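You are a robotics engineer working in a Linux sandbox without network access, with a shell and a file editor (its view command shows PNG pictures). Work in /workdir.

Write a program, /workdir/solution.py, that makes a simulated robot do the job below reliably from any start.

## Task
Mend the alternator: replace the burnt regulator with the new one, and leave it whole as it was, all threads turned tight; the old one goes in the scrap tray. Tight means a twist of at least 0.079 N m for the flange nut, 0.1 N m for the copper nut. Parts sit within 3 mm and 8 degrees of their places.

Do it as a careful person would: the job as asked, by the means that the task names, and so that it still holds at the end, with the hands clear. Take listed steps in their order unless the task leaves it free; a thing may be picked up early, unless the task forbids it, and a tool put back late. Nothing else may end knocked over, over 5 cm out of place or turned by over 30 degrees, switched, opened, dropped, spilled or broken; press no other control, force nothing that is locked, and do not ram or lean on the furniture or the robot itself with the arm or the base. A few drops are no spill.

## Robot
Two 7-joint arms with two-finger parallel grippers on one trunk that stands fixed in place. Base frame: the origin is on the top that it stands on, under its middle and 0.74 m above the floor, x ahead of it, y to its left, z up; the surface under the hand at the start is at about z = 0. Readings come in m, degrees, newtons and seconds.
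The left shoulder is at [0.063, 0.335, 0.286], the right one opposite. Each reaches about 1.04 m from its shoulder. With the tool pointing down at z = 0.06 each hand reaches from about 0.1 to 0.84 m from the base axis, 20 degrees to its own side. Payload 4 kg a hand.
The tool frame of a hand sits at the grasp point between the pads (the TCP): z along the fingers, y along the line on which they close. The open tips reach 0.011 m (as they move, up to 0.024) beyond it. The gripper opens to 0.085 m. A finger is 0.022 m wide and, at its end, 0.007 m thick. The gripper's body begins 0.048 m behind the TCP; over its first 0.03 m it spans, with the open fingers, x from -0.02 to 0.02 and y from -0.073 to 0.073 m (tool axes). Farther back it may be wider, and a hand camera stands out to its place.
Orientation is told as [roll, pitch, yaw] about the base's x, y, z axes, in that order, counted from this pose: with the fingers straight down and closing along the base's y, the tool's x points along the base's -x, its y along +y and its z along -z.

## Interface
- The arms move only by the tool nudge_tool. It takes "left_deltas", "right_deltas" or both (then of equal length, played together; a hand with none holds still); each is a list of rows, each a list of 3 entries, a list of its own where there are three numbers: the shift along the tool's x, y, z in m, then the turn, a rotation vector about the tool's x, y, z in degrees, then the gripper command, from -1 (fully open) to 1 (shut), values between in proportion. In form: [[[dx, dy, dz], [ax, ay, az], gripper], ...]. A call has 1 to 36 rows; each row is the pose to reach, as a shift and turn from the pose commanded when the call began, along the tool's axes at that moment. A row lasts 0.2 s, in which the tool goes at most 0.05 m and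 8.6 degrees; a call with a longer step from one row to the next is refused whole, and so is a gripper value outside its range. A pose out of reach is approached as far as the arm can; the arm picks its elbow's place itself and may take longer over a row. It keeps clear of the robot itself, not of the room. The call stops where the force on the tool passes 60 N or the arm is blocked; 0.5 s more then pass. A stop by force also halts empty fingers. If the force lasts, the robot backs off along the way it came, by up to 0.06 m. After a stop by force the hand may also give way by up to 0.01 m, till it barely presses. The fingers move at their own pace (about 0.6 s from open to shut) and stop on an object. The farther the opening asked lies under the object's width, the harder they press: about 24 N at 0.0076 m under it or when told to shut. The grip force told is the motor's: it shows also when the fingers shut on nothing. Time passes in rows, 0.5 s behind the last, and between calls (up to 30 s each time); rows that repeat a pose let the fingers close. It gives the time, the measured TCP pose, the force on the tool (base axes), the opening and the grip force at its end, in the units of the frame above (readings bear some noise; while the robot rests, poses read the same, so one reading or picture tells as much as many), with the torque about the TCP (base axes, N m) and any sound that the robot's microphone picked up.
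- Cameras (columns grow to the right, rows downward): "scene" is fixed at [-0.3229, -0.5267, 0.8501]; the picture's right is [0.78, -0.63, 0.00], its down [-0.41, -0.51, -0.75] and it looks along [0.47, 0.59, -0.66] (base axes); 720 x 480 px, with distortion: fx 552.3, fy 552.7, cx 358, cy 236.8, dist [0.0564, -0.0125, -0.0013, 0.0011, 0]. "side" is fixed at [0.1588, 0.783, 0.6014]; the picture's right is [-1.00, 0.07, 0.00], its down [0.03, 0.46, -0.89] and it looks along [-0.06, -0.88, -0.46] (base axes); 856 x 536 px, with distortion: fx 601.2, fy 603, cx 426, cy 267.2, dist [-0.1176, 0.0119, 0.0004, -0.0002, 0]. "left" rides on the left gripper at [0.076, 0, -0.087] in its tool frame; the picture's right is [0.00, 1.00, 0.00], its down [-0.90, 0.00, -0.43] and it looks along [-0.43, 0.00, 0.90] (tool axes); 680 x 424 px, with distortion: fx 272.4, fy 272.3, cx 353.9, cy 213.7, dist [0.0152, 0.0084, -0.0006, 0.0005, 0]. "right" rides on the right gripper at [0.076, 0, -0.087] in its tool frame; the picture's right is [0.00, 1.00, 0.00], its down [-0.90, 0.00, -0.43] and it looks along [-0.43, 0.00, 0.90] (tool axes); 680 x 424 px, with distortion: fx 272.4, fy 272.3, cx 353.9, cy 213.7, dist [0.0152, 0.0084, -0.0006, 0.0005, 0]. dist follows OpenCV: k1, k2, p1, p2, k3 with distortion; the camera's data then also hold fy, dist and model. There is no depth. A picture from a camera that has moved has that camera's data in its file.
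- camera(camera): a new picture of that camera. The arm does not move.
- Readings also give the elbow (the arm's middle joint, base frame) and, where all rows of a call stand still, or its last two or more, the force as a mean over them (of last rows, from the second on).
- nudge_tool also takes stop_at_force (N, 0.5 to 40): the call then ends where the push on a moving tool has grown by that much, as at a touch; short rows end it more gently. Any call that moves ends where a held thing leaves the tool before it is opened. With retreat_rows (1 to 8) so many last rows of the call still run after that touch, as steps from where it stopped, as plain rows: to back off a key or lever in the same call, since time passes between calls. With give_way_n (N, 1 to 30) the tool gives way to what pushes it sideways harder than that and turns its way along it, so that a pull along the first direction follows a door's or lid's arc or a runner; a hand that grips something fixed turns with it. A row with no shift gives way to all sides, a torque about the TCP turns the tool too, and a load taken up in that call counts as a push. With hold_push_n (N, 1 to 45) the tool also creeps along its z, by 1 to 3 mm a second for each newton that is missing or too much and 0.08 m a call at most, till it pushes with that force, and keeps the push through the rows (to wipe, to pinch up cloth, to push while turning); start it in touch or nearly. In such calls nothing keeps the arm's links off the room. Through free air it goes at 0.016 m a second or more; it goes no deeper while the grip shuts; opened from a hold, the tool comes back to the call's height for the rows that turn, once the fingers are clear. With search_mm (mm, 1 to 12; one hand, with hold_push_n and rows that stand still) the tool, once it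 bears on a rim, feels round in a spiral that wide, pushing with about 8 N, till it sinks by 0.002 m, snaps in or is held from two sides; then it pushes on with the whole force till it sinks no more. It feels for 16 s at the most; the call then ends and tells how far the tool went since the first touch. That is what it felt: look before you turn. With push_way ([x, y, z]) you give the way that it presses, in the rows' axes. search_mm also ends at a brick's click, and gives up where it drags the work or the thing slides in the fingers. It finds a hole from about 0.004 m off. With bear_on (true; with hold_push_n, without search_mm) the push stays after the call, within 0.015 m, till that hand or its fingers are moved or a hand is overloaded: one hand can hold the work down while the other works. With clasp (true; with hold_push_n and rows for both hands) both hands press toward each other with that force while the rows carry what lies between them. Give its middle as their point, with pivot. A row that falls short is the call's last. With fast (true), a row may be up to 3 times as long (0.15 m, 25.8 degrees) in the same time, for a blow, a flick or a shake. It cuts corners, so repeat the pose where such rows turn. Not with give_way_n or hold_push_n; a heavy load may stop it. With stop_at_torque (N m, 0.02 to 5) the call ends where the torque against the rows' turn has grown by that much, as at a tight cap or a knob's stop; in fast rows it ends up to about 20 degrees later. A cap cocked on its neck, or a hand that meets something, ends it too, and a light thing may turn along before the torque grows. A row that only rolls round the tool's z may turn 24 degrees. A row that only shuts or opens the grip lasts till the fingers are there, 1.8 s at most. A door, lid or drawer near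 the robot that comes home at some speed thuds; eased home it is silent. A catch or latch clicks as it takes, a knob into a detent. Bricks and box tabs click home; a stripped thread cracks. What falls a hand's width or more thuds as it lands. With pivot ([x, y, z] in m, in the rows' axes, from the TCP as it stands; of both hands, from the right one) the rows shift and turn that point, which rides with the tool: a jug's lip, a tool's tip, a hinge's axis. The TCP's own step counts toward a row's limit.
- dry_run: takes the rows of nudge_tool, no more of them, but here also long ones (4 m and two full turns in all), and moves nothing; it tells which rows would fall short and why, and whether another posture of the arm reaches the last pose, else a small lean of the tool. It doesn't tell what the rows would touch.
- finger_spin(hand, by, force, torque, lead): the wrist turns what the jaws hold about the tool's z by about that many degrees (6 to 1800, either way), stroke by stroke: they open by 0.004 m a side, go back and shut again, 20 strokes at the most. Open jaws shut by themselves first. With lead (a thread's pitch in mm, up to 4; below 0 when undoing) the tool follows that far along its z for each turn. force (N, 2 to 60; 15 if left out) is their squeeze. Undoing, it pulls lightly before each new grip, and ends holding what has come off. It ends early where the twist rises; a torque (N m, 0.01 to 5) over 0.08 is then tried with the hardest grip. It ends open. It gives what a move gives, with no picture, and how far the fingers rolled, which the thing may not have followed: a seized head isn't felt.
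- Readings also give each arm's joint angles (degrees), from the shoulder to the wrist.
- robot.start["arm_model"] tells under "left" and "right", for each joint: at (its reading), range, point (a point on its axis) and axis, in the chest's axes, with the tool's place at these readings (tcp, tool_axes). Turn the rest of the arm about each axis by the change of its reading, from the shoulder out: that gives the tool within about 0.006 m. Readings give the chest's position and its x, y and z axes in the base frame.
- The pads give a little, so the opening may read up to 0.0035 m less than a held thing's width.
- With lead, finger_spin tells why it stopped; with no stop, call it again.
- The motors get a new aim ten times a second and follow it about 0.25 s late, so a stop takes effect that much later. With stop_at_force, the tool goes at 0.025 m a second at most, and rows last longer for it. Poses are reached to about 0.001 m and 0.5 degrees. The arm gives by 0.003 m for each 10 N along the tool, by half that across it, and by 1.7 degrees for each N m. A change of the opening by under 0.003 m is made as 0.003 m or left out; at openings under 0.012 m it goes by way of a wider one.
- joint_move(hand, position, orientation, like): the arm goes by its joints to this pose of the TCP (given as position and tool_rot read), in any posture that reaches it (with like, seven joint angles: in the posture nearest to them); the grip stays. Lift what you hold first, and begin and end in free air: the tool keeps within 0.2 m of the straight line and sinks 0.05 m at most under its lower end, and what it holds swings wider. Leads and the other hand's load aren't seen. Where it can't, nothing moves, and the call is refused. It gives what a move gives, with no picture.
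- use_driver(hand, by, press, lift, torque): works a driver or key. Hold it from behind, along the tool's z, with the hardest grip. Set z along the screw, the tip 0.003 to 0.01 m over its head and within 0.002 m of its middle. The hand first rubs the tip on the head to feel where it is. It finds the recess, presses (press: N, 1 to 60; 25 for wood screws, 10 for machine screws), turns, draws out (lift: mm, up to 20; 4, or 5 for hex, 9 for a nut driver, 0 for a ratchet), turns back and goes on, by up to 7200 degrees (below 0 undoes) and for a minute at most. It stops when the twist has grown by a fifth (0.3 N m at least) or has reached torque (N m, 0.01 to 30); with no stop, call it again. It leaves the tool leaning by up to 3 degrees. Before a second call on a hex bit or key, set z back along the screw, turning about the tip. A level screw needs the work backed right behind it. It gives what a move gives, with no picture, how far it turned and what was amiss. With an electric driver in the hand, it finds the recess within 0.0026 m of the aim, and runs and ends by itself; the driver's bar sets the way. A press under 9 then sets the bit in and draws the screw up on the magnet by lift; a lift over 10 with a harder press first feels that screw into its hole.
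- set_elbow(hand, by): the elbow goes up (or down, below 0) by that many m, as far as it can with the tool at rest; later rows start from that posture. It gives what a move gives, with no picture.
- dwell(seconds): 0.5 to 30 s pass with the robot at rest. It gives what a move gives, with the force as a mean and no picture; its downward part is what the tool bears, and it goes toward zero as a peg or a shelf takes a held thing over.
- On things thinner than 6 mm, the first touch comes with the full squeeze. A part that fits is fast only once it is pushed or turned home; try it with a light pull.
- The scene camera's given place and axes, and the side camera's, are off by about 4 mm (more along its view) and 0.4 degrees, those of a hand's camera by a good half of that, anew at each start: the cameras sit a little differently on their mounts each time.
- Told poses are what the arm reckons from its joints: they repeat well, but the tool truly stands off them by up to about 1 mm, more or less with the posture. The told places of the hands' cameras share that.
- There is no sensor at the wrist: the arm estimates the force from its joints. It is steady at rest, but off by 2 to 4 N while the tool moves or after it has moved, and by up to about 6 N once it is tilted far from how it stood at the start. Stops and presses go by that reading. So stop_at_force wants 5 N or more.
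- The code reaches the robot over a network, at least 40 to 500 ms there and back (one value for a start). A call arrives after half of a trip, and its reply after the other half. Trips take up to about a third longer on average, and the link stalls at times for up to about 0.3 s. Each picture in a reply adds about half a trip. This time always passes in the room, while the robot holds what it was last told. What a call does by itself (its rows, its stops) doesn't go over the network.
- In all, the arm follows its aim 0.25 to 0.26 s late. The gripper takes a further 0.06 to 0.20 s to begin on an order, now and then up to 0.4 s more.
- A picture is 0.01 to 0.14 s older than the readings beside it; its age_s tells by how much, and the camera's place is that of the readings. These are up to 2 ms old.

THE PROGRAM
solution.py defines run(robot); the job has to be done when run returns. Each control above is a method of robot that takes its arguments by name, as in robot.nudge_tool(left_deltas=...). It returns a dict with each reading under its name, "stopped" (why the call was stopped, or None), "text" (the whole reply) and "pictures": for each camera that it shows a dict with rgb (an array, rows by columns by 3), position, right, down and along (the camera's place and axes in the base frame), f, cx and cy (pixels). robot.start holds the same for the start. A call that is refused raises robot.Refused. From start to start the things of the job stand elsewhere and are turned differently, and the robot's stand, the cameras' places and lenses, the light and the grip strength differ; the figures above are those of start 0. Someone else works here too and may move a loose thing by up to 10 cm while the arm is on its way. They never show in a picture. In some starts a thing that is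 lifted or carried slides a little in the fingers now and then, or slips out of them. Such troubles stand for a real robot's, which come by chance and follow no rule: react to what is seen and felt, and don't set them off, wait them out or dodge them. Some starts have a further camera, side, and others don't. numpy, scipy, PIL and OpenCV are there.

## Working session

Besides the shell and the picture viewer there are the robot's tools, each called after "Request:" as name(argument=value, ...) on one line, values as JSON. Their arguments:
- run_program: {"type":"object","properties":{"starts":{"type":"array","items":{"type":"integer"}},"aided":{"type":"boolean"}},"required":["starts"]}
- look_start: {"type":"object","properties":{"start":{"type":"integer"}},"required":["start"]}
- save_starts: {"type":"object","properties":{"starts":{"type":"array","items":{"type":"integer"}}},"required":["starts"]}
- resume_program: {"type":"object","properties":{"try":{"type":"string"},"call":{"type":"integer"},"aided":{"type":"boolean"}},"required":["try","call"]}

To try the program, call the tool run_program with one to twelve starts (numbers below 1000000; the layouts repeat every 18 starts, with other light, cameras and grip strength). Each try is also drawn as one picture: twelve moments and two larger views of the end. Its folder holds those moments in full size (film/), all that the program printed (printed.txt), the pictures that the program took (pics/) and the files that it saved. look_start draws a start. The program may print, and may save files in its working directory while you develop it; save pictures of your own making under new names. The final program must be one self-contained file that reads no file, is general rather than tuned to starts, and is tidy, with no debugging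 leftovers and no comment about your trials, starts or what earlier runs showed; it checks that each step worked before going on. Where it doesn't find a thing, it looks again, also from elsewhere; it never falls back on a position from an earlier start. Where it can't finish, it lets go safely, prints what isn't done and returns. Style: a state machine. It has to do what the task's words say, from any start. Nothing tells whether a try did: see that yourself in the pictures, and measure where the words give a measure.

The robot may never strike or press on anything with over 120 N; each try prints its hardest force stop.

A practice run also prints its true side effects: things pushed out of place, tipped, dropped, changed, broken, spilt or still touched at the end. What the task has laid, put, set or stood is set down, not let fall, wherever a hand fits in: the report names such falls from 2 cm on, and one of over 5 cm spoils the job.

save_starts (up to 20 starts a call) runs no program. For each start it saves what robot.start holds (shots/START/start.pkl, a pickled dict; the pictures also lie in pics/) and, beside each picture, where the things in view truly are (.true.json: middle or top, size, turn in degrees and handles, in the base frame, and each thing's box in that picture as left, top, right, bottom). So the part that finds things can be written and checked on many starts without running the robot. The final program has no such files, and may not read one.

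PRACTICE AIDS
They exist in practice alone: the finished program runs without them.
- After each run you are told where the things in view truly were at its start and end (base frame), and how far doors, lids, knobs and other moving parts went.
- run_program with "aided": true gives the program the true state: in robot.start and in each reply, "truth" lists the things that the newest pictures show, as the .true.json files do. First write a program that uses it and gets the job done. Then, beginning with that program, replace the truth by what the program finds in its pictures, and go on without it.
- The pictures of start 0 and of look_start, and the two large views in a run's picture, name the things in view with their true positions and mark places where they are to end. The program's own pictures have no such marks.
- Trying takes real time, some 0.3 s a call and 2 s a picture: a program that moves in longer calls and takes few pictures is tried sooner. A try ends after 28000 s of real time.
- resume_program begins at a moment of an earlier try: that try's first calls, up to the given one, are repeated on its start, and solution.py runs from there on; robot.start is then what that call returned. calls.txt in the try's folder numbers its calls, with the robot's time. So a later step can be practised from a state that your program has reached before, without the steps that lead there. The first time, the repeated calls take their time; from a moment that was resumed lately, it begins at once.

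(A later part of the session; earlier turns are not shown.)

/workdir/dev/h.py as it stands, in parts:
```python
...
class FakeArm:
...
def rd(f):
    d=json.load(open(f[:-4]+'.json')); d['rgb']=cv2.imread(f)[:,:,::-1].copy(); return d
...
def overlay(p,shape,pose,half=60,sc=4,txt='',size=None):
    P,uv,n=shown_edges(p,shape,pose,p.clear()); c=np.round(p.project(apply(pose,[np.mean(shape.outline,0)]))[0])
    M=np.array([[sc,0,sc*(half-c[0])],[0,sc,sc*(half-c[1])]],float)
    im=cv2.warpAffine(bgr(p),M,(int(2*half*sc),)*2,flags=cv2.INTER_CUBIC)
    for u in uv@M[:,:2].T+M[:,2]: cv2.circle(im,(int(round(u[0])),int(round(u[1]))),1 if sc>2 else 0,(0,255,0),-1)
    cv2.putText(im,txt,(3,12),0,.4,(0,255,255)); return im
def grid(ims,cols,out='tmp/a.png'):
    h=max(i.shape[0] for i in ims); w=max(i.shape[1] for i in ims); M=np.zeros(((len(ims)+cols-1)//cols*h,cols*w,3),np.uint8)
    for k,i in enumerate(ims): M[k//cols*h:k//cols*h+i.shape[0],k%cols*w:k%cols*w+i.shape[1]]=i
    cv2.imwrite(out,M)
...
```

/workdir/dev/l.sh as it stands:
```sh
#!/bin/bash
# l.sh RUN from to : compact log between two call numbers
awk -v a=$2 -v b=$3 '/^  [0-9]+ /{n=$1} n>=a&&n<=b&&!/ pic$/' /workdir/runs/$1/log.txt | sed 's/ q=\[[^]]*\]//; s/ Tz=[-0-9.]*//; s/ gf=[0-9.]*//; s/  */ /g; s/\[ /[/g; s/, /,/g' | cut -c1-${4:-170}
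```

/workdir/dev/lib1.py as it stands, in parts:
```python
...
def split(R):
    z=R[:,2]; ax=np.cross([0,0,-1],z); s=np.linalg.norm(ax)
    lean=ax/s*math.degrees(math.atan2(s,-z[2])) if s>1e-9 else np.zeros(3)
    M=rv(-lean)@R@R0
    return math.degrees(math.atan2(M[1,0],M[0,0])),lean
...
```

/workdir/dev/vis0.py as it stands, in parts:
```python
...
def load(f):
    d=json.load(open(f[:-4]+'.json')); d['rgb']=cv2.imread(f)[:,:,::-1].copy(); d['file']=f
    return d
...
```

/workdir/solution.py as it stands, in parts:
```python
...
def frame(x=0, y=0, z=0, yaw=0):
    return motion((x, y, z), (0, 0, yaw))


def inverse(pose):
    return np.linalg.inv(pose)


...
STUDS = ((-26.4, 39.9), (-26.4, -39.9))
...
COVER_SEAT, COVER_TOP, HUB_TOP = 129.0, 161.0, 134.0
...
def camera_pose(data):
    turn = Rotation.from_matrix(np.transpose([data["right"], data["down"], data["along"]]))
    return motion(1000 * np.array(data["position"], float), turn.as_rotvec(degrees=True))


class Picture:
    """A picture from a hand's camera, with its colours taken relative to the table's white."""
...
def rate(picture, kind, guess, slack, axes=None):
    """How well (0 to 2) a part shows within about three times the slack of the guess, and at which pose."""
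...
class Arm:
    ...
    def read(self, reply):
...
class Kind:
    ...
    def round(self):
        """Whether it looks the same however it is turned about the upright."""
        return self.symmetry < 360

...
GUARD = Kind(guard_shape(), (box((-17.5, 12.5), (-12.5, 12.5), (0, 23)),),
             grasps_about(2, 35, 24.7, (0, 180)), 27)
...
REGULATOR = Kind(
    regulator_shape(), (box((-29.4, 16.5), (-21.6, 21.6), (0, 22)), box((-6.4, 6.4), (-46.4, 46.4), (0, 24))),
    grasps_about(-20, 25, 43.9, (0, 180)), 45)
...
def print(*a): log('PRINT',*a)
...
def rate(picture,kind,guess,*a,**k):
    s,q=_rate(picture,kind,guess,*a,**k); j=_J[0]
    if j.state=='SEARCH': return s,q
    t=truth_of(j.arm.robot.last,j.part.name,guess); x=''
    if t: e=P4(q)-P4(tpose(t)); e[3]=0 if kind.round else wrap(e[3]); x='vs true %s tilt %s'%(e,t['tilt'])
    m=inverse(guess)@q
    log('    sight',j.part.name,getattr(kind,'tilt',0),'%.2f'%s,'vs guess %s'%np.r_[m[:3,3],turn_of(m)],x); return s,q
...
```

Request:
run_program(starts=[178,168,175,169], aided=true)

```text
start 178: the program ran to its end; ended at 2006 s after 855 calls; force stops 0; side effects: none; picture: runs/055_start178/film.png
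truly, at the start (base frame, m): new regulator middle [0.252, 0.059, 0.012], turned 74.0 degrees; slip ring guard middle [0.148, 0.07, 0.146], turned -90.0 degrees; alternator cover middle [0.15, 0.07, 0.153], turned -90.0 degrees; insulating bush middle [0.185, 0.1, 0.167], turned -90.0 degrees; flange nut middle [0.124, 0.11, 0.165], turned -90.0 degrees; flange nut middle [0.124, 0.03, 0.165], turned -90.0 degrees; copper nut middle [0.185, 0.1, 0.177], turned -90.0 degrees; burnt regulator middle [0.117, 0.07, 0.146], turned -90.0 degrees; scrap top [0.206, -0.132, 0.004], turned -105.0 degrees; alternator leaflet middle [0.439, 0.004, 0.133], turned -88.0 degrees; bearing cap middle [0.385, -0.26, 0.01], turned -92.0 degrees
truly, at the end (base frame, m): new regulator middle [0.117, 0.07, 0.146], turned -90.0 degrees; slip ring guard middle [0.152, 0.07, 0.146], turned -85.0 degrees; alternator cover middle [0.151, 0.07, 0.153], turned -90.0 degrees; insulating bush middle [0.185, 0.099, 0.167], turned -89.0 degrees; flange nut middle [0.124, 0.11, 0.165], turned 159.0 degrees; flange nut middle [0.124, 0.03, 0.165], turned -147.0 degrees; copper nut middle [0.185, 0.1, 0.177], turned 162.0 degrees; burnt regulator middle [0.203, -0.133, 0.016], turned -133.0 degrees; scrap top [0.206, -0.132, 0.004], turned -105.0 degrees; clear lid middle [0.19, -0.495, 0.032], turned -90.0 degrees; fuse board leaflet middle [0.424, -0.75, 0.133], turned -90.0 degrees
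end INSPECT burnt regulator 2006

start 168: the program ran to its end; ended at 611 s after 317 calls; force stops 0; side effects: none; picture: runs/055_start168/film.png
truly, at the start (base frame, m): new regulator middle [0.085, -0.112, 0.012], turned -59.0 degrees; alternator cover middle [0.2, 0.02, 0.153], turned -90.0 degrees; insulating bush middle [0.235, 0.05, 0.167], turned -90.0 degrees; flange nut middle [0.174, 0.06, 0.165], turned -90.0 degrees; flange nut middle [0.174, -0.02, 0.165], turned -90.0 degrees; copper nut middle [0.235, 0.05, 0.177], turned -90.0 degrees; burnt regulator middle [0.167, 0.02, 0.146], turned -90.0 degrees; scrap top [0.23, -0.198, 0.004], turned -89.0 degrees; alternator leaflet middle [0.452, 0.077, 0.133], turned -99.0 degrees; scrap tray middle [0.23, -0.198, 0.015], turned -89.0 degrees
truly, at the end (base frame, m): new regulator middle [0.168, 0.02, 0.146], turned -90.0 degrees; slip ring guard middle [0.2, 0.02, 0.146], turned -91.0 degrees; alternator cover middle [0.379, -0.216, 0.024], turned -90.0 degrees; insulating bush middle [0.315, 0.22, 0.006], turned -45.0 degrees; flange nut middle [0.316, 0.156, 0.004], turned 75.0 degrees; flange nut middle [0.112, -0.192, 0.004], turned 75.0 degrees; copper nut middle [0.275, 0.183, 0.005], turned 30.0 degrees; burnt regulator middle [0.23, -0.189, 0.016], turned -177.0 degrees; scrap top [0.23, -0.198, 0.004], turned -89.0 degrees; alternator leaflet middle [0.452, 0.077, 0.133], turned -99.0 degrees; scrap tray middle [0.23, -0.198, 0.015], turned -89.0 degrees; clear lid middle [0.24, -0.545, 0.032], turned -90.0 degrees; grey relay middle [0.105, -0.55, 0.026], turned -90.0 degrees; black relay middle [0.105, -0.61, 0.026], turned -90.0 degrees
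end CENTRE slip ring guard 610

start 175: the program ran to its end; ended at 788 s after 462 calls; force stops 0; side effects: none; picture: runs/055_start175/film.png
truly, at the start (base frame, m): new regulator middle [0.11, -0.121, 0.012], turned -138.0 degrees; alternator cover middle [0.2, 0.07, 0.153], turned -90.0 degrees; insulating bush middle [0.235, 0.1, 0.167], turned -90.0 degrees; flange nut middle [0.174, 0.11, 0.165], turned -90.0 degrees; flange nut middle [0.174, 0.03, 0.165], turned -90.0 degrees; copper nut middle [0.235, 0.1, 0.177], turned -90.0 degrees; burnt regulator middle [0.167, 0.07, 0.146], turned -90.0 degrees; scrap top [0.289, -0.16, 0.004], turned -92.0 degrees; alternator leaflet middle [0.491, 0.019, 0.133], turned -86.0 degrees
truly, at the end (base frame, m): new regulator middle [0.167, 0.07, 0.146], turned -90.0 degrees; slip ring guard middle [0.197, 0.07, 0.146], turned -94.0 degrees; alternator cover middle [0.32, 0.327, 0.024], turned -30.0 degrees; insulating bush middle [0.332, 0.04, 0.006], turned -89.0 degrees; flange nut middle [0.332, 0.164, 0.004], turned 89.0 degrees; flange nut middle [0.332, -0.013, 0.004], turned 75.0 degrees; copper nut middle [0.332, 0.112, 0.005], turned 30.0 degrees; burnt regulator middle [0.289, -0.158, 0.016], turned 179.0 degrees; scrap top [0.289, -0.16, 0.004], turned -92.0 degrees; alternator leaflet middle [0.491, 0.019, 0.133], turned -86.0 degrees; scrap tray middle [0.289, -0.16, 0.015], turned -92.0 degrees; clear lid middle [0.24, -0.495, 0.032], turned -90.0 degrees; grey relay middle [0.105, -0.5, 0.026], turned -90.0 degrees; black relay middle [0.105, -0.56, 0.026], turned -90.0 degrees; fuse board leaflet middle [0.474, -0.75, 0.133], turned -90.0 degrees
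end CENTRE slip ring guard 788

start 169: the program ran to its end; ended at 1565 s after 820 calls; force stops 0; side effects: none; picture: runs/055_start169/film.png
truly, at the start (base frame, m): new regulator middle [0.034, -0.196, 0.012], turned -38.0 degrees; slip ring guard middle [0.198, 0.12, 0.146], turned -90.0 degrees; alternator cover middle [0.2, 0.12, 0.153], turned -90.0 degrees; insulating bush middle [0.235, 0.15, 0.167], turned -90.0 degrees; flange nut middle [0.174, 0.16, 0.165], turned -90.0 degrees; flange nut middle [0.174, 0.08, 0.165], turned -90.0 degrees; copper nut middle [0.235, 0.15, 0.177], turned -90.0 degrees; burnt regulator middle [0.167, 0.12, 0.146], turned -90.0 degrees; scrap top [0.197, -0.115, 0.004], turned -116.0 degrees; alternator leaflet middle [0.443, 0.087, 0.133], turned -97.0 degrees
truly, at the end (base frame, m): new regulator middle [0.167, 0.12, 0.146], turned -90.0 degrees; slip ring guard middle [0.2, 0.12, 0.146], turned -94.0 degrees; alternator cover middle [0.201, 0.12, 0.153], turned -90.0 degrees; insulating bush middle [0.235, 0.15, 0.167], turned -44.0 degrees; flange nut middle [0.174, 0.16, 0.165], turned 126.0 degrees; flange nut middle [0.174, 0.08, 0.165], turned 174.0 degrees; copper nut middle [0.235, 0.15, 0.177], turned 128.0 degrees; burnt regulator middle [0.197, -0.112, 0.016], turned -148.0 degrees; scrap top [0.197, -0.115, 0.004], turned -116.0 degrees; clear lid middle [0.24, -0.445, 0.032], turned -90.0 degrees; fuse board leaflet middle [0.474, -0.7, 0.133], turned -90.0 degrees; black relay middle [0.105, -0.51, 0.026], turned -90.0 degrees; grey relay middle [0.105, -0.45, 0.026], turned -90.0 degrees
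end INSPECT burnt regulator 1564
```

```bash
cd /workdir; for s in 178 168 175 169; do echo "== $s"; awk '/^STATE FIT slip ring guard/{f=1} /^STATE PICK_UP alternator cover/{if(f)exit} f' runs/055_start$s/log.txt | grep -E "^(CENTRE|PRINT|NOTE offset|STATE (SEARCH|PICK|BACK))|sight" | sed 's/  */ /g; s/sight slip ring guard 0.0//' | cut -c1-130 | head -42; done
```

```text
== 178
  1.27 vs guess [ 0.2 0. 0.6 0. 1.1 -0.2] vs true [-1.9 -2.3 0.4 -0.3] tilt 0
NOTE offset [2.1 0. 0. 1.3]
  1.24 vs guess [ 0.4 -1.5 0.6 2.2 0.9 1.7] vs true [-2.7 -1. 0.6 -0.4] tilt 0
  1.34 vs guess [ 0.5 -2.9 0. 0. 0. 0.2] vs true [-2.7 -2.4 0. -1.9] tilt 0
  1.26 vs guess [ -2.5 -2.2 0. 0. 0. -15.9] vs true [-2.5 -1.9 0. 1.9] tilt 0
  1.30 vs guess [-1.7 -2.8 0. 0. 0. -6.6] vs true [-1.8 -1.9 0. -0.8] tilt 0
  1.24 vs guess [-0.3 -1.6 2.5 1.9 -0.8 -6. ] vs true [-0.4 -0.7 2.5 0.9] tilt 0
PRINT slip ring guard: it does not sit in its place
STATE BACK_OFF slip ring guard 0.0 call 259 t 684 cpu 22
STATE SEARCH slip ring guard 0.0 call 261 t 687 cpu 22
STATE PICK_UP slip ring guard 0.0 call 264 t 691 cpu 23
  1.52 vs guess [ 1.7 -2.2 0.7 -2.1 -0.6 -0.1] vs true [ 0.5 -2.5 3.3 -1.6] tilt 0
  1.00 vs guess [-0.4 0.1 3.5 -0. 5.2 -0.1] vs true [-0.3 -2.5 7.2 5.6] tilt 2
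  1.05 vs guess [-0.9 0.3 0.1 -0. 1.6 -3.9] vs true [-0.7 -2.3 3.7 1.8] tilt 2
NOTE offset [ 1.6 0. 0. -2.3]
  1.28 vs guess [ 0.1 -0.7 2.4 4. -1.2 -1.9] vs true [-1. 0. 2.4 1.9] tilt 0
  1.38 vs guess [-1.6 -2.7 0. 0. 0. -4. ] vs true [-2.7 -2. 0. -0.2] tilt 0
  1.32 vs guess [-1.4 -2.9 0. 0. 0. -8.9] vs true [-2.5 -1.9 0. 0.9] tilt 0
  1.30 vs guess [ -2.6 -1.9 0. 0. 0. -11.2] vs true [-2.7 -1.8 0. 1.7] tilt 0
  1.20 vs guess [ 0.1 -1.9 1.4 2.4 0.4 -3.9] vs true [-2. -1.1 1.4 0.9] tilt 0
CENTRE ([0.15, 0.07, 0.146], -94.0, 0) -> ([0.151, 0.07, 0.146], -95.0, 0) calls 25
  1.16 vs guess [ 1.4 0.1 0.2 -0. 0.6 -3.8] vs true [-1.5 -1.9 0.8 1.2] tilt 0
NOTE offset [2. 0. 0. 0.5]
  1.46 vs guess [ 0.4 -2.1 1.5 0.4 0.2 -1.1] vs true [-1.7 -1.5 1.5 -0.3] tilt 0
  1.43 vs guess [-0.2 -2.7 0. 0. 0. -2.6] vs true [-2.4 -2. 0. -1.7] tilt 0
  1.28 vs guess [ -3.5 -1.8 0. 0. 0. -15.7] vs true [-2.5 -1.4 0. 2.1] tilt 0
PRINT slip ring guard: the fingers have met something
STATE BACK_OFF slip ring guard 0.0 call 335 t 792 cpu 24
STATE SEARCH slip ring guard 0.0 call 337 t 795 cpu 24
STATE PICK_UP slip ring guard 0.0 call 340 t 798 cpu 30
  1.58 vs guess [ 1.9 0.7 -0.8 -0.2 1.4 -1.2] vs true [0.1 0.3 1.8 0.1] tilt 0
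PRINT slip ring guard: the fingers have not taken it
STATE BACK_OFF slip ring guard 0.0 call 349 t 829 cpu 36
STATE SEARCH slip ring guard 0.0 call 351 t 833 cpu 36
STATE PICK_UP slip ring guard 0.0 call 356 t 844 cpu 37
  1.44 vs guess [ 0.3 1.5 -0.1 0.1 2.1 0.5] vs true [ 1. 2.4 3.7 -0.3] tilt 0
  1.41 vs guess [ 1.4 0.6 0. 0. 0. -0.6] vs true [3.2 0.7 0. 0.3] tilt 0
STATE PICK_UP slip ring guard 0.0 call 370 t 872 cpu 39
  1.29 vs guess [-4. -3.3 0. 0. 0. -0.3] vs true [-0.9 -2.5 0. 0. ] tilt 0
  1.17 vs guess [ 0.3 -0.1 0. 0. 0. -0.6] vs true [-0.6 -2.6 0. -0.6] tilt 0
  1.28 vs guess [ 1.6 -0.1 0.4 -0. 0.2 1.6] vs true [-2.1 -2. 0.1 0.5] tilt 0
NOTE offset [ 1.9 0. 0. -2.9]
== 168
  1.27 vs guess [-0. 0. 0.6 -0. 0.8 0.9] vs true [-1.1 0.1 0.8 -0.2] tilt 0
NOTE offset [2. 0. 0. 2.5]
  1.31 vs guess [ 0.7 -0.1 -0. -2.8 1.5 0.6] vs true [-1.9 -0.6 -0. -1.4] tilt 0
  1.13 vs guess [ 1.2 0.6 0. 0. 0. -0.8] vs true [-1.4 0.1 0. -2.8] tilt 0
CENTRE ([0.201, 0.02, 0.146], -88.0, 0) -> ([0.201, 0.02, 0.146], -88.0, 0) calls 1
  1.14 vs guess [ 2.2 -0.1 0.5 0. 0.2 2.2] vs true [-1.6 0. 0.7 0.2] tilt 0
NOTE offset [ 2.2 0. 0. -1.3]
  1.37 vs guess [ 0.5 -0.1 -0.1 -1.3 1.6 -1.3] vs true [-2.1 -0.4 -0.1 -0.4] tilt 0
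  1.34 vs guess [ 1.1 0.1 0. 0. 0. -3.1] vs true [-1.5 -0.3 0. -2.1] tilt 0
CENTRE ([0.201, 0.02, 0.146], -91.0, 0) -> ([0.201, 0.02, 0.146], -91.0, 0) calls 1
  1.17 vs guess [ 2.1 0. 0.7 -0. 0.6 -1.2] vs true [-0.5 0.7 0.6 -0.3] tilt 0
NOTE offset [2. 0. 0. 0.5]
  1.46 vs guess [ 0.5 -0.2 0.4 -1.6 1. -0.2] vs true [-1. -0.6 0.4 -0.3] tilt 0
  1.46 vs guess [ 0.8 0.1 0. 0. 0. -1.4] vs true [-0.8 -0.3 0. -1.4] tilt 0
CENTRE ([0.2, 0.02, 0.146], -90.0, 0) -> ([0.2, 0.02, 0.146], -90.0, 0) calls 1
  1.14 vs guess [ 1.9 -0. 0.6 -0. 0.6 0.4] vs true [-1. 0.5 1. 0.3] tilt 0
NOTE offset [ 1.8 0. 0. -1.2]
  1.36 vs guess [ 0.4 -0.5 0.9 -2.1 0.6 -2.6] vs true [-1.2 -0.8 0.9 -1.7] tilt 0
  1.25 vs guess [ 0.2 -0. 0. 0. 0. -3.6] vs true [-1.3 -0.4 0. -2.6] tilt 0
  1.36 vs guess [ 0.5 -0.1 0. 0. 0. 0.6] vs true [-1.1 -0.6 0. -1.5] tilt 0
CENTRE ([0.2, 0.02, 0.146], -91.0, 0) -> ([0.2, 0.02, 0.146], -88.0, 0) calls 9
  1.09 vs guess [ 1.8 -0.1 0.8 -0. 1.1 1.2] vs true [-0.9 0.2 0.8 -0.9] tilt 0
NOTE offset [ 1.8 0. 0. -2.9]
  1.38 vs guess [ 0.6 -0.5 0.1 -2.8 1.2 -3.4] vs true [-1. -0.8 0.1 -1.4] tilt 0
  1.24 vs guess [ 1. 0.5 0. 0. 0. -3.2] vs true [-0.6 0.2 0. -1.3] tilt 0
CENTRE ([0.2, 0.02, 0.146], -92.0, 0) -> ([0.2, 0.02, 0.146], -92.0, 0) calls 1
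  1.16 vs guess [ 2.3 0. 0.6 0. 0.3 -0. ] vs true [-1.5 0.3 0.8 1.8] tilt 0
NOTE offset [2.8 0. 0. 0.5]
  1.35 vs guess [ 0.5 -0.1 0.4 -2.6 1.3 -1.3] vs true [-1.1 -0.4 0.4 -0.3] tilt 0
  1.21 vs guess [ 0.7 0.5 0. 0. 0. -2.8] vs true [-0.9 0.2 0. -1.9] tilt 0
CENTRE ([0.2, 0.02, 0.146], -91.0, 0) -> ([0.2, 0.02, 0.146], -91.0, 0) calls 1
== 175
  1.48 vs guess [ 0.3 0.1 1.9 0. 0.7 -3.2] vs true [ 2.1 1. 1.5 -0.3] tilt 0
  1.33 vs guess [-0.6 0. 0. 0. -0.2 -2.2] vs true [ 1.3 1. -0.3 0.6] tilt 0
NOTE offset [1.7 0. 0. 0.2]
  1.27 vs guess [ 1.1 0.7 -2.7 -1.1 2.2 -0.8] vs true [-0.9 0.9 -2.7 -0.8] tilt 0
  1.46 vs guess [ 3.4 1.4 0. 0. 0. -0. ] vs true [ 1.5 1.6 -0. -0. ] tilt 0
  1.50 vs guess [ 0.2 1.5 0. 0. 0. 11.5] vs true [ 1.4 1.2 -0. -0.5] tilt 0
  1.53 vs guess [ 1.3 1.8 0. 0. 0. -4.9] vs true [ 2.4 2.2 -0. 0.1] tilt 0
  1.62 vs guess [ 0.2 1.2 0. -0.7 0.5 -2.7] vs true [1.3 1.5 0. 0.3] tilt 0
CENTRE ([0.2, 0.07, 0.146], -90.0, 0) -> ([0.197, 0.07, 0.146], -93.0, 0) calls 25
  1.46 vs guess [-0.7 0.1 1.4 -0. 0.3 -3.7] vs true [ 2.1 1.7 1. -0.7] tilt 0
  1.40 vs guess [-1.5 0. 0. -0. 0. -2.6] vs true [ 1.3 1.6 -0.4 0.4] tilt 0
NOTE offset [1.1 0. 0. 0.5]
  1.28 vs guess [ 0.8 0.3 -2.3 -2.6 1.9 -1.6] vs true [-0.1 0.4 -2.3 -1.6] tilt 0
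  1.54 vs guess [2.9 1.7 0. 0. 0. 0.5] vs true [ 2. 1.9 -0. 0.5] tilt 0
  1.50 vs guess [ 0.4 1.5 0. 0. 0. 10.1] vs true [ 1.5 1.2 -0. -1. ] tilt 0
  1.60 vs guess [ 1. 1.4 0. 0. 0. -4.6] vs true [ 2.1 1.8 -0. 0.4] tilt 0
  1.59 vs guess [ 0.2 1. -0.2 -1. 0.5 -4. ] vs true [ 1.3 1.3 -0.2 -0. ] tilt 0
CENTRE ([0.199, 0.07, 0.146], -90.0, 0) -> ([0.197, 0.07, 0.146], -94.0, 0) calls 25
  1.42 vs guess [-0.5 0.1 1.1 0. 0.1 -3.8] vs true [ 2.2 1.8 0.5 -0. ] tilt 0
  1.38 vs guess [-1.2 0.1 0. 0. 0. -3.2] vs true [ 1.5 1.9 -0.5 0.7] tilt 0
NOTE offset [2.9 0. 0. 4.1]
  1.30 vs guess [ 1.2 0.1 -3.2 -2. 3.1 2.1] vs true [-1.7 0.1 -3.2 -1.9] tilt 0
  1.44 vs guess [4.3 1.3 0. 0. 0. 2.8] vs true [ 1.4 1.3 -0. -1.2] tilt 0
  1.49 vs guess [ 0.6 1.6 0. 0. 0. 12.4] vs true [ 1.7 1.2 -0. -0.6] tilt 0
  1.50 vs guess [ 1.3 1.6 0. 0. 0. -2. ] vs true [ 2.4 1.8 -0. 0. ] tilt 0
  1.52 vs guess [ 0.2 1.2 -0.2 -0.8 0.4 -1.7] vs true [ 1.3 1.5 -0.2 0.3] tilt 0
CENTRE ([0.201, 0.07, 0.146], -86.0, 0) -> ([0.197, 0.07, 0.146], -92.0, 0) calls 25
  1.40 vs guess [-1. 0.1 1.1 0. 0.7 -3.6] vs true [2.3 1.2 1.1 1.4] tilt 0
  1.41 vs guess [-1.7 0. 0. -0. 0.7 -4.4] vs true [1.6 1.2 0. 0.5] tilt 0
NOTE offset [ 2.7 0. 0. -3.2]
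  1.24 vs guess [ 1.2 0.3 -3.8 -2.1 3.4 -5.5] vs true [-1.7 0.6 -3.8 -1.5] tilt 0
PRINT slip ring guard: it does not sit in its place
STATE BACK_OFF slip ring guard 0.0 call 339 t 656 cpu 23
STATE SEARCH slip ring guard 0.0 call 341 t 658 cpu 23
STATE PICK_UP slip ring guard 0.0 call 344 t 662 cpu 24
  1.53 vs guess [ 0. 0.2 0.4 -1.3 -1.2 -0.6] vs true [ 2. 0.9 0.7 -0.6] tilt 0
  1.42 vs guess [-2.8 -0.1 -0.2 0. 0. 6.5] vs true [ 2.4 1.9 0.7 -0.6] tilt 1
NOTE offset [ 2.2 0. 0. -2.4]
  1.21 vs guess [ 0.9 -0. -3. -2.5 3. -3. ] vs true [-1. 0.2 -3. -2. ] tilt 0
  1.32 vs guess [ 3.9 1.3 0. 0. 0. -0.5] vs true [ 1.9 1.5 -0. 0.5] tilt 0
  1.54 vs guess [ 0.6 1.5 0. 0. 0. 11.1] vs true [ 1.7 1.2 -0. 0.1] tilt 0
  1.59 vs guess [ 0.5 1.3 0. 0. 0. -3.3] vs true [ 1.6 1.6 -0. 0.7] tilt 0
== 169
  1.37 vs guess [ 1.6 0. -0.1 0. 0.1 -1.4] vs true [-1.4 1.6 0. -1.4] tilt 0
NOTE offset [ 1.7 0. 0. -2.5]
  1.44 vs guess [ 0.3 0.7 1.1 -1.9 0.5 -2.1] vs true [-0.7 0.9 1.1 -1.1] tilt 0
  1.35 vs guess [-0.1 1.5 0. 0. 0. -1.9] vs true [-1.1 1.7 0. -0.8] tilt 0
CENTRE ([0.199, 0.12, 0.146], -91.0, 0) -> ([0.199, 0.12, 0.146], -91.0, 0) calls 1
  1.08 vs guess [ 2.7 0.1 2.6 -0. 0.8 -1. ] vs true [0.1 2. 3.3 0. ] tilt 0
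  1.21 vs guess [ 1.5 0.1 0. -0. 0.4 -2.2] vs true [-1.1 2. 0.7 -1.2] tilt 0
NOTE offset [ 2.7 0. 0. -1.7]
  1.41 vs guess [ 1. 0.7 -0.2 -2.5 0.8 -0.9] vs true [-2. 0.9 -0.2 0.1] tilt 0
  1.35 vs guess [ 1.3 1.4 0. 0. 0. -1.7] vs true [-1.7 1.6 0. -0.7] tilt 0
  1.41 vs guess [-2.8 1.7 0. 0. 0. 13.8] vs true [-1.7 1.2 0. -1.1] tilt 0
  1.50 vs guess [ 1.1 1.3 0. 0. 0. -3.2] vs true [-1.9 1.5 0. -1.2] tilt 0
  1.42 vs guess [-0.5 0.9 2.5 -2.2 -0.7 11.2] vs true [-0.5 0.5 2.5 -1.8] tilt 0
PRINT slip ring guard: it does not sit in its place
STATE BACK_OFF slip ring guard 0.0 call 317 t 712 cpu 137
STATE SEARCH slip ring guard 0.0 call 319 t 715 cpu 137
STATE PICK_UP slip ring guard 0.0 call 322 t 718 cpu 139
  1.60 vs guess [-0.8 0.7 -0.5 -0.7 0.1 2.3] vs true [-1.3 1.8 2.7 -0.5] tilt 0
  1.07 vs guess [-0.7 1.4 0. 0. 0. -1.1] vs true [-0.2 1.7 0. -0. ] tilt 0
STATE PICK_UP slip ring guard 0.0 call 336 t 742 cpu 142
  1.40 vs guess [-0.2 -0.4 0. 0. 0. 0.2] vs true [-0.6 1.6 0. 0.2] tilt 0
  1.17 vs guess [ 2.7 -0. 2.1 0. 0.9 0.4] vs true [-0.2 1.6 2.7 1.5] tilt 0
  1.34 vs guess [ 2. 0.1 0. 0. 0.5 -2.1] vs true [-0.9 1.7 0.6 -1. ] tilt 0
NOTE offset [1.4 0. 0. 0.2]
  1.34 vs guess [-0.1 1.1 1.1 -3.2 0.3 0.4] vs true [-1.1 0.2 1.1 -0.5] tilt 0
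  1.49 vs guess [-0.7 2.3 0. 0. 0. 0.7] vs true [-1.6 1.4 0. -0.3] tilt 0
  1.36 vs guess [-2.1 2. 0. 0. 0. 10. ] vs true [-1. 1.7 0. -1. ] tilt 0
  1.37 vs guess [-0.4 1.6 0. 0. 0. -0.3] vs true [-1.4 1.7 0. -1.2] tilt 0
  1.33 vs guess [-0.3 1.3 1.2 -1.5 0.3 8.3] vs true [-0.2 1. 1.2 -1.7] tilt 0
PRINT slip ring guard: it does not sit in its place
STATE BACK_OFF slip ring guard 0.0 call 379 t 789 cpu 143
STATE SEARCH slip ring guard 0.0 call 381 t 791 cpu 143
STATE PICK_UP slip ring guard 0.0 call 384 t 794 cpu 144
  1.44 vs guess [-0.6 0.6 -0.1 -0.2 -0.5 2.1] vs true [-0.4 2.1 2.4 -0.4] tilt 0
  1.19 vs guess [ 2.3 -0.1 2.1 0. 0.3 0.2] vs true [ 1.3 2.4 5.4 -2.7] tilt 1
  1.20 vs guess [ 1.5 -0. -0. -0. -0.7 -3.1] vs true [ 0.5 2.4 3.2 -6. ] tilt 1
NOTE offset [ 2.5 0. 0. -3.1]
  1.36 vs guess [ 0.2 0.8 1.2 -1.8 0.4 2.2] vs true [-0.8 0.7 1.2 -1.8] tilt 0
  1.27 vs guess [-0.1 1.7 0. 0. 0. 1.9] vs true [-1.1 1.6 0. -2. ] tilt 0
  1.48 vs guess [-2. 2. 0. 0. 0. 10.3] vs true [-1. 1.7 0. -0.6] tilt 0
  1.31 vs guess [-0.2 1.3 0. 0. 0. -1.3] vs true [-2.2 1.5 0. -1.3] tilt 0
CENTRE ([0.199, 0.12, 0.146], -86.0, 0) -> ([0.2, 0.12, 0.146], -90.0, 0) calls 17
```

```bash
cd /workdir; cp bak/solution_054.py solution.py; cat > dev/gd2.py <<'EOF'
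exec(open('/workdir/dev/h.py').read())
import pickle
ims=[]; E=[]
for run in sys.argv[1:]:
    D=pickle.load(open('runs/%s/pics.pkl'%run,'rb'))
    fs=sorted((f for f in glob.glob('runs/%s/pics/*.png'%run) if not os.path.basename(f).startswith('000')),key=lambda f:int(os.path.basename(f).split('_')[0]))
    F=[(f,camera_pose(json.load(open(f[:-4]+'.json')))) for f in fs]
    print(run,'alt',D[8]['alt'][:2,3],D[-1]['alt'][:2,3],'err',D[7]['error'][:3,3],D[-1]['error'][:3,3]); k=0; n=0
    for d in D:
        while np.linalg.norm((d['hand']@d['mount'])[:3,3]-F[k][1][:3,3])>0.01: k+=1
        f=F[k][0]; k+=1
        if d['part']=='slip ring guard' and d['place']=='SEAT' and d['state'] in('FIT','CENTRE') and n<9:
            a=FakeArm(); a.mount=d['mount']; a.mount_error=d['error']; a.opening=d['opening']; p=Picture(rd(f),a)
            T={t['name']:t for t in d['truth']}
            if 'slip ring guard' not in T: continue
            n+=1
            rs=d['alt']@frame(STUDS[0][0],0,HUB_TOP); gs=d['alt']@frame(z=HUB_TOP)
            s1,r=rate(p,REGULATOR,rs,(1.5,1.5,0,0,0,0.01)); s2,g=rate(p,GUARD,gs,(2,2,0,0,0,8))
            m=(inverse(gs)@g)[:2,3]; mr=(inverse(rs)@r)[:2,3]
            tg=1000*np.array(T['slip ring guard']['centre'][:2]); ax=np.round(d['alt'][:2,3]/10)*10
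            tx=tg-ax+2.5*np.array([math.cos(math.radians(T['slip ring guard']['yaw']+90)),math.sin(math.radians(T['slip ring guard']['yaw']+90))])
            E.append(np.r_[m-tx,m-mr-tx])
            print('  ',d['n'],'reg %.2f'%s1,mr,'guard %.2f'%s2,m,'rel',m-mr,'true',tx,T['slip ring guard']['yaw'])
            if n<3: ims.append(overlay(p,REGULATOR.shape,r,90,1.7,run[-3:]))
E=np.array(E); print('mean',E.mean(0),'sd',E.std(0),'max',abs(E).max(0))
grid(ims,4,'tmp/m.png')
EOF
time python3 dev/gd2.py 055_start178 055_start168 055_start175 055_start169 051_start158
```

```text
055_start178 alt [151.44  70.78] [151.38  70.58] err [0. 0. 0.] [ 2.62  1.21 -0.54]
   233 reg 1.23 [-2.65 -2.29] guard 1.36 [ 0.48 -2.82] rel [ 3.13 -0.53] true [4.5  0.09] -88.0
   235 reg 1.24 [-2.65 -2.33] guard 1.31 [ 0.42 -2.9 ] rel [ 3.07 -0.57] true [4.5  0.09] -88.0
   243 reg 1.16 [-2.64 -2.19] guard 1.26 [-2.49 -2.22] rel [ 0.15 -0.03] true [1.38 0.23] -108.0
   251 reg 1.22 [-2.73 -2.09] guard 1.30 [-1.68 -2.8 ] rel [ 1.05 -0.7 ] true [ 1.49 -0.26] -96.0
   259 reg 1.25 [-3.12 -2.04] guard 1.23 [-1.95 -2.73] rel [ 1.17 -0.69] true [ 1.48 -0.3 ] -97.0
   281 reg 1.17 [-2.98 -1.97] guard 1.34 [-1.66 -2.69] rel [ 1.32 -0.72] true [ 2.49 -0.17] -94.0
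   283 reg 1.15 [-2.93 -1.97] guard 1.37 [-1.58 -2.73] rel [ 1.35 -0.75] true [ 2.49 -0.17] -94.0
   291 reg 1.19 [-2.98 -2.17] guard 1.32 [-1.39 -2.88] rel [ 1.59 -0.71] true [ 2.46 -0.43] -100.0
   299 reg 1.23 [-2.99 -1.96] guard 1.30 [-2.62 -1.9 ] rel [0.38 0.06] true [1.44 0.44] -103.0
055_start168 alt [200.87  19.75] [200.92  19.61] err [0. 0. 0.] [-0.51 -0.47 -5.38]
   221 reg 1.16 [-1.07  0.63] guard 1.18 [1.24 0.46] rel [ 2.32 -0.17] true [3.5  0.09] -88.0
   223 reg 1.19 [-1.09  0.79] guard 1.13 [1.16 0.62] rel [ 2.25 -0.16] true [3.5  0.09] -88.0
   238 reg 1.25 [-1.16  0.9 ] guard 1.25 [1.   0.14] rel [ 2.15 -0.76] true [ 3.5  -0.04] -91.0
   240 reg 1.25 [-1.13  1.  ] guard 1.31 [1.12 0.17] rel [ 2.25 -0.83] true [ 3.5  -0.04] -91.0
   255 reg 1.19 [-1.19  0.52] guard 1.39 [0.69 0.1 ] rel [ 1.88 -0.42] true [2.5 0. ] -90.0
   257 reg 1.17 [-1.15  0.57] guard 1.45 [0.85 0.16] rel [ 2.   -0.41] true [2.5 0. ] -90.0
   272 reg 1.19 [-1.27  0.62] guard 1.23 [ 0.14 -0.09] rel [ 1.42 -0.71] true [ 2.5  -0.04] -91.0
   274 reg 1.20 [-1.27  0.59] guard 1.25 [ 0.23 -0.  ] rel [ 1.51 -0.6 ] true [ 2.5  -0.04] -91.0
   282 reg 1.22 [-1.15  0.53] guard 1.36 [ 0.46 -0.13] rel [ 1.61 -0.66] true [2.5  0.09] -88.0
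055_start175 alt [200.52  70.21] [200.58  70.19] err [0. 0. 0.] [-3.75 -1.18  1.3 ]
   216 reg 1.27 [1.36 1.07] guard 1.49 [3.4  1.44] rel [2.04 0.37] true [2.5 0. ] -90.0
   218 reg 1.28 [1.35 1.02] guard 1.46 [3.44 1.41] rel [2.09 0.39] true [2.5 0. ] -90.0
   226 reg 1.23 [1.19 1.07] guard 1.50 [0.21 1.53] rel [-0.98  0.46] true [-0.55  0.52] -78.0
   234 reg 1.24 [1.7 1.3] guard 1.53 [1.33 1.82] rel [-0.37  0.52] true [-0.51 -0.22] -95.0
   242 reg 1.28 [1.37 1.06] guard 1.62 [0.32 1.43] rel [-1.04  0.38] true [-0.5  -0.13] -93.0
   257 reg 1.28 [1.45 1.1 ] guard 1.50 [2.87 1.72] rel [1.43 0.62] true [1.5 0. ] -90.0
   259 reg 1.27 [1.52 1.13] guard 1.54 [2.94 1.74] rel [1.43 0.62] true [1.5 0. ] -90.0
   267 reg 1.22 [1.48 0.94] guard 1.50 [0.41 1.46] rel [-1.07  0.52] true [-0.55  0.48] -79.0
   275 reg 1.24 [1.6  1.09] guard 1.60 [1.04 1.37] rel [-0.56  0.29] true [-0.51 -0.22] -95.0
055_start169 alt [200.55 120.08] [200.51 120.16] err [0. 0. 0.] [-2.86  0.15 -1.31]
   274 reg 1.16 [-1.35  1.58] guard 1.37 [-0.08  1.21] rel [ 1.27 -0.37] true [ 1.5  -0.04] -91.0
   276 reg 1.16 [-1.4   1.57] guard 1.35 [-0.09  1.46] rel [ 1.31 -0.11] true [ 1.5  -0.04] -91.0
   291 reg 1.19 [-1.42  1.18] guard 1.40 [1.39 1.52] rel [2.81 0.35] true [ 3.5  -0.04] -91.0
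   293 reg 1.18 [-1.36  1.21] guard 1.40 [1.3  1.51] rel [2.66 0.3 ] true [ 3.5  -0.04] -91.0
   301 reg 1.15 [-1.42  1.26] guard 1.41 [-2.82  1.68] rel [-1.4   0.42] true [-0.59  0.65] -75.0
   309 reg 1.17 [-1.56  1.42] guard 1.50 [1.06 1.26] rel [ 2.61 -0.16] true [ 3.5  -0.09] -92.0
   317 reg 1.14 [-1.8  1.4] guard 1.36 [-2.3   1.61] rel [-0.5   0.21] true [0.44 0.56] -77.0
   353 reg 1.19 [-1.59  1.46] guard 1.45 [-0.57  2.4 ] rel [1.02 0.94] true [1.5  1.04] -89.0
   355 reg 1.17 [-1.62  1.37] guard 1.39 [-0.68  2.46] rel [0.94 1.09] true [1.5  1.04] -89.0
051_start158 alt [150.27 120.12] [150.25 120.12] err [0. 0. 0.] [-1.82  0.52  2.05]
   216 reg 1.21 [-1.9 -1.5] guard 1.61 [-2.24 -2.12] rel [-0.34 -0.61] true [ 0.5  -1.04] -91.0
mean [-1.77  0.07 -0.73 -0.14] sd [1.84 1.64 0.42 0.44] max [4.15 2.99 1.43 0.79]
real	0m6.665s
user	0m11.739s
sys	0m0.194s
```

View /workdir/tmp/m.png

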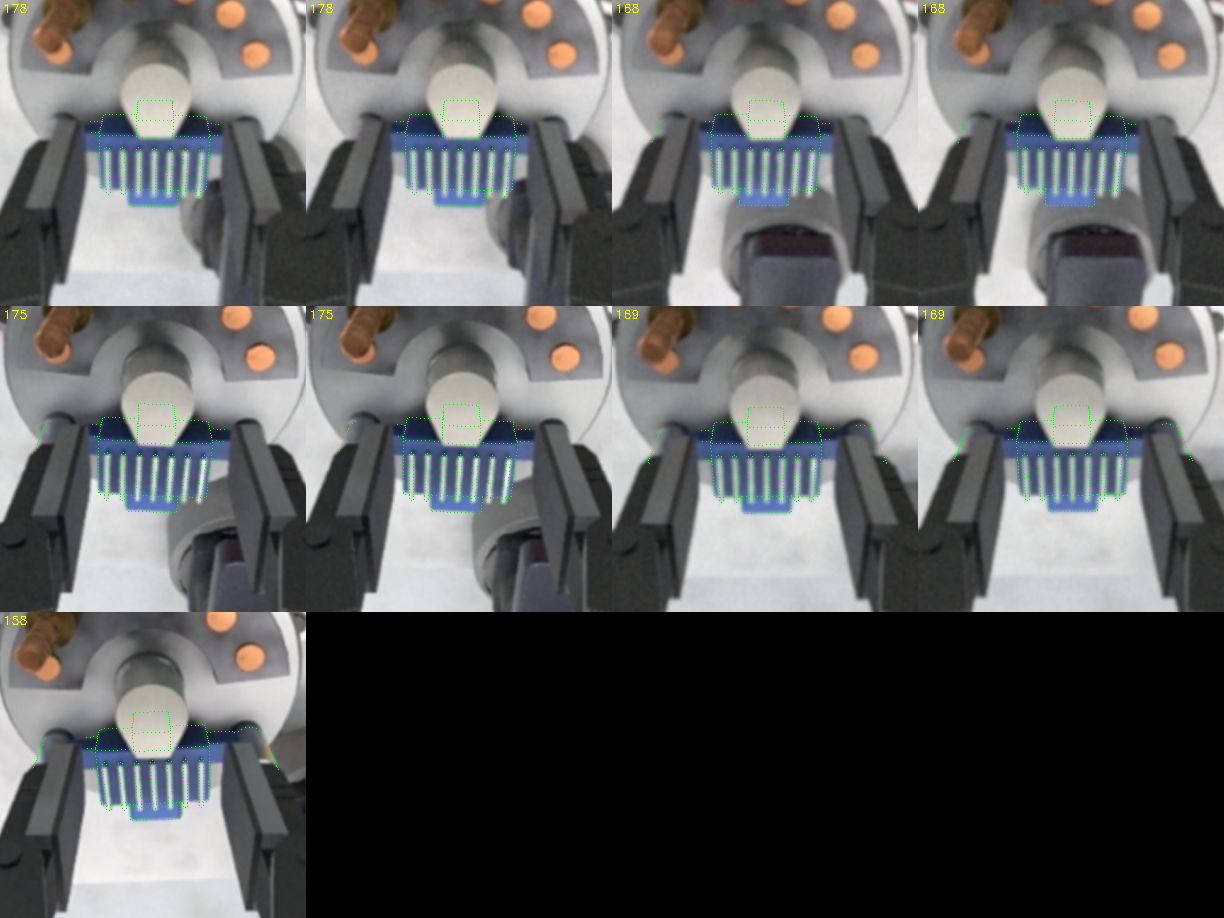

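```bash
cd /workdir; dev/l.sh 055_start178 215 243 150; grep -E "^SURVEY" runs/055_*/log.txt | cut -c1-200; dev/l.sh 055_start178 28 40 150;
```

```text
 215 [619] l 4 [105.5 70.5 204.6 -0.6] w=58.1 F=[-0.8,-1.5,-0.3] T [19.4 -0.4 -70.5 0.6] tilt 0 
 sight new regulator 0.0 1.23 vs guess [-1.2 -1.8 1.5 1.9 -1.4 -0.2] vs true [-0.7 -1.1 1.5 -0.3] tilt 0
STATE PICK_UP slip ring guard 0.0 call 216 t 619 cpu 21
 218 [624] l 18 [70.2 -145.3 80.3 -89.4] w=38.8 F=[0.3,1.2,-0.8] T [-1.7 -0.4 -80.3 0.4] tilt 0 
 sight slip ring guard 0.0 1.28 vs guess [-0.1 -0.2 0. 0. 0. 0.5] vs true [-0.1 1.3 0. -0. ] tilt 0
 221 [627] l 4 [70.1 -144.1 65.2 -89.1] w=38.8 F=[0.5,1.8,0.7] T [-0.7 -0. -65.2 0.1] tilt 0 
 222 [630] l 8 [70. -144.4 35.3 -89.1] w=38.8 F=[0.6,1.4,-0.2] T [-1. 0.1 -35.3 0.1] tilt 0 
 223 [631] l 1 [69.9 -144.3 35.4 -89.1] w=24.8 F=[0.2,1.2,0.3] T [-0.9 -1.8 -35.4 0.1] tilt 0 
 224 [633] l 5 [69.7 -144.3 55.1 -89.1] w=24.8 F=[-1.4,0.8,-1.3] T [-0.9 -1.6 -35.1 0.1] tilt 0 
STATE FIT slip ring guard 0.0 call 224 t 633 cpu 21
 226 [638] l 18 [153.7 71.2 195.7 -0.2] w=24.8 F=[0.3,0.6,-0.8] T [-1.3 -0.1 -35.7 0.2] tilt 0 
 sight slip ring guard 0.0 1.27 vs guess [0.2 0. 0.6 0. 1.1 -0.2] vs true [-1.9 -2.3 0.4 -0.3] tilt 0
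NOTE offset [2.1 0. 0. 1.3]
 228 [640] l 2 [154.3 70.5 195.9 1.2] w=24.8 F=[-0.6,0.8,-1.0] T [-1.4 -0.4 -35.9 0.8] tilt 1 
 229 [642] l 2 [154.3 70.5 195.9 1.2] w=24.8 F=[-0.4,0.9,-1.0] T [-1.4 -0.3 -35.9 0.8] tilt 1 
 230 [645] l 11 [155.1 70.6 169.3 1.2] w=24.8 F=[-0.9,1.1,1.0] T [-1.2 -0.5 -35.3 0.8] tilt 1 stopped in row 11 (left hand): the force on the tool cha
 231 [646] l 1 [155. 70.5 169.3 1.2] w=38.8 F=[-1.1,0.7,0.3] T [-1.1 -0.4 -35.3 0.8] tilt 0 
 232 [648] l 4 [155. 71.1 214.6 1.1] w=38.8 F=[0.0,0.4,-0.6] T [-1.8 -0.9 -80.6 0.9] tilt 0 
 sight slip ring guard 0.0 1.24 vs guess [0.4 -1.5 0.6 2.2 0.9 1.7] vs true [-2.7 -1. 0.6 -0.4] tilt 0
STATE CENTRE slip ring guard 0.0 call 233 t 648 cpu 22
 sight slip ring guard 0.0 1.34 vs guess [0.5 -2.9 0. 0. 0. 0.2] vs true [-2.7 -2.4 0. -1.9] tilt 0
 237 [652] l 4 [154.2 67.8 199. 0.2] w=38.8 F=[0.1,0.7,2.7] T [0.5 2.3 -65. 1.8] tilt 0 
 238 [655] l 8 [154.1 67. 168.9 0.2] w=38.8 F=[-0.1,1.0,-0.7] T [0.5 3.1 -34.9 1.8] tilt 0 
 239 [656] l 1 [153.6 69.2 168.8 0.2] w=24.8 F=[1.5,5.5,0.2] T [-2.1 -0.1 -34.8 -18.2] tilt 1 
 240 [658] l 2 [153.2 70.5 168.9 0.2] w=24.8 F=[0.7,1.4,-0.8] T [-1.7 -0.3 -34.9 -18.2] tilt 0 
 241 [659] l 1 [153.2 70.5 168.8 -0.3] w=38.4 F=[0.4,1.2,-0.9] T [-1.7 -0.3 -34.8 -17.7] tilt 0 
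 242 [660] l 4 [153.4 70.1 214. -0.4] w=38.4 F=[-0.9,1.0,-0.2] T [-1.7 0.1 -80. -17.6] tilt 0 
 sight slip ring guard 0.0 1.26 vs guess [-2.5 -2.2 0. 0. 0. -15.9] vs true [-2.5 -1.9 0. 1.9] tilt 0
runs/055_start168/log.txt:SURVEY [199.9  20.    0.   -0.1] [452.5  80.    0.  -10. ] [ 230. -195.    0.    0.] [  91. -107.    0.   30.] [-0.1 -1.3 -5.8]
runs/055_start169/log.txt:SURVEY [199.2 121.1   0.    0. ] [442.5  90.    0.   -8. ] [ 195.  -112.5    0.   -25.5] [  37.  -189.5    0.    50. ] [-1.9 -0.4 -1.6]
runs/055_start175/log.txt:SURVEY [201.2  70.9   0.   -0. ] [492.5  17.5   0.    3. ] [ 292.5 -157.5    0.    -1.5] [ 116.5 -125.     0.   -47.5] [-3.  -0.4  1.7]
runs/055_start178/log.txt:SURVEY [149.7  69.3   0.   -0.1] [440.    2.5   0.    1. ] [ 207.5 -132.5    0.   -13.5] [247.  61.   0. 165.] [ 1.5 -0.5 -1.3]
 29 [65] l 6 [184.6 99.3 229.3 149.9] w=27.2 F=[0.2,0.1,0.4] T [0.2 -0.8 -56.3 -149.9] tilt 0 
 30 [67] l 7 [184.5 99.5 199.5 150. ] w=27.2 F=[-0.1,0.9,0.8] T [-0.1 -0.7 -26.5 -150. ] tilt 0 
 31 [68] l 1 [185.1 100.6 199.8 150. ] w=12.9 F=[2.2,2.7,0.4] T [-0.3 0.7 -26.8 -150. ] tilt 0 
 32 [73] l 11 [185.9 99.8 200.8 30. ] w=12.9 F=[2.6,4.0,0.3] T [-0.7 0.7 -26.8 -150. ] tilt 0 
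 33 [79] l 14 [185.4 100.3 200.7 149.9] w=12.9 F=[1.5,2.5,-0.2] T [0.2 0.5 -26.7 90.1] tilt 0 
 34 [84] l 11 [185.1 100.1 201.4 29.7] w=12.9 F=[2.3,4.1,2.2] T [-0.2 -0.2 -26.4 89.3] tilt 0 
 35 [90] l 14 [186.4 100.6 200.6 149.8] w=12.9 F=[0.7,2.1,0.9] T [0.9 1.3 -25.6 -30.8] tilt 0 
 36 [94] l 11 [184.1 99.8 201.9 29.9] w=12.9 F=[-2.7,0.7,0.2] T [1. -0.3 -26.9 -30.9] tilt 0 
 37 [100] l 14 [186.1 100.8 202.3 149.8] w=12.9 F=[0.5,1.1,1.0] T [0.5 1.3 -27.3 -150.8] tilt 0 
 38 [105] l 11 [184.2 99.8 203.3 30.2] w=12.9 F=[-7.3,0.1,3.4] T [1.1 -0.2 -27.3 -150.2] tilt 0 
 39 [111] l 14 [186.3 100.5 202.4 149.8] w=12.9 F=[-1.0,1.6,-0.1] T [0.8 1.1 -26.4 90.2] tilt 0 
 40 [116] l 11 [184.4 99.5 203.6 30.5] w=12.9 F=[-6.0,0.2,1.3] T [1. 0.1 -26.6 89.5] tilt 0 
```

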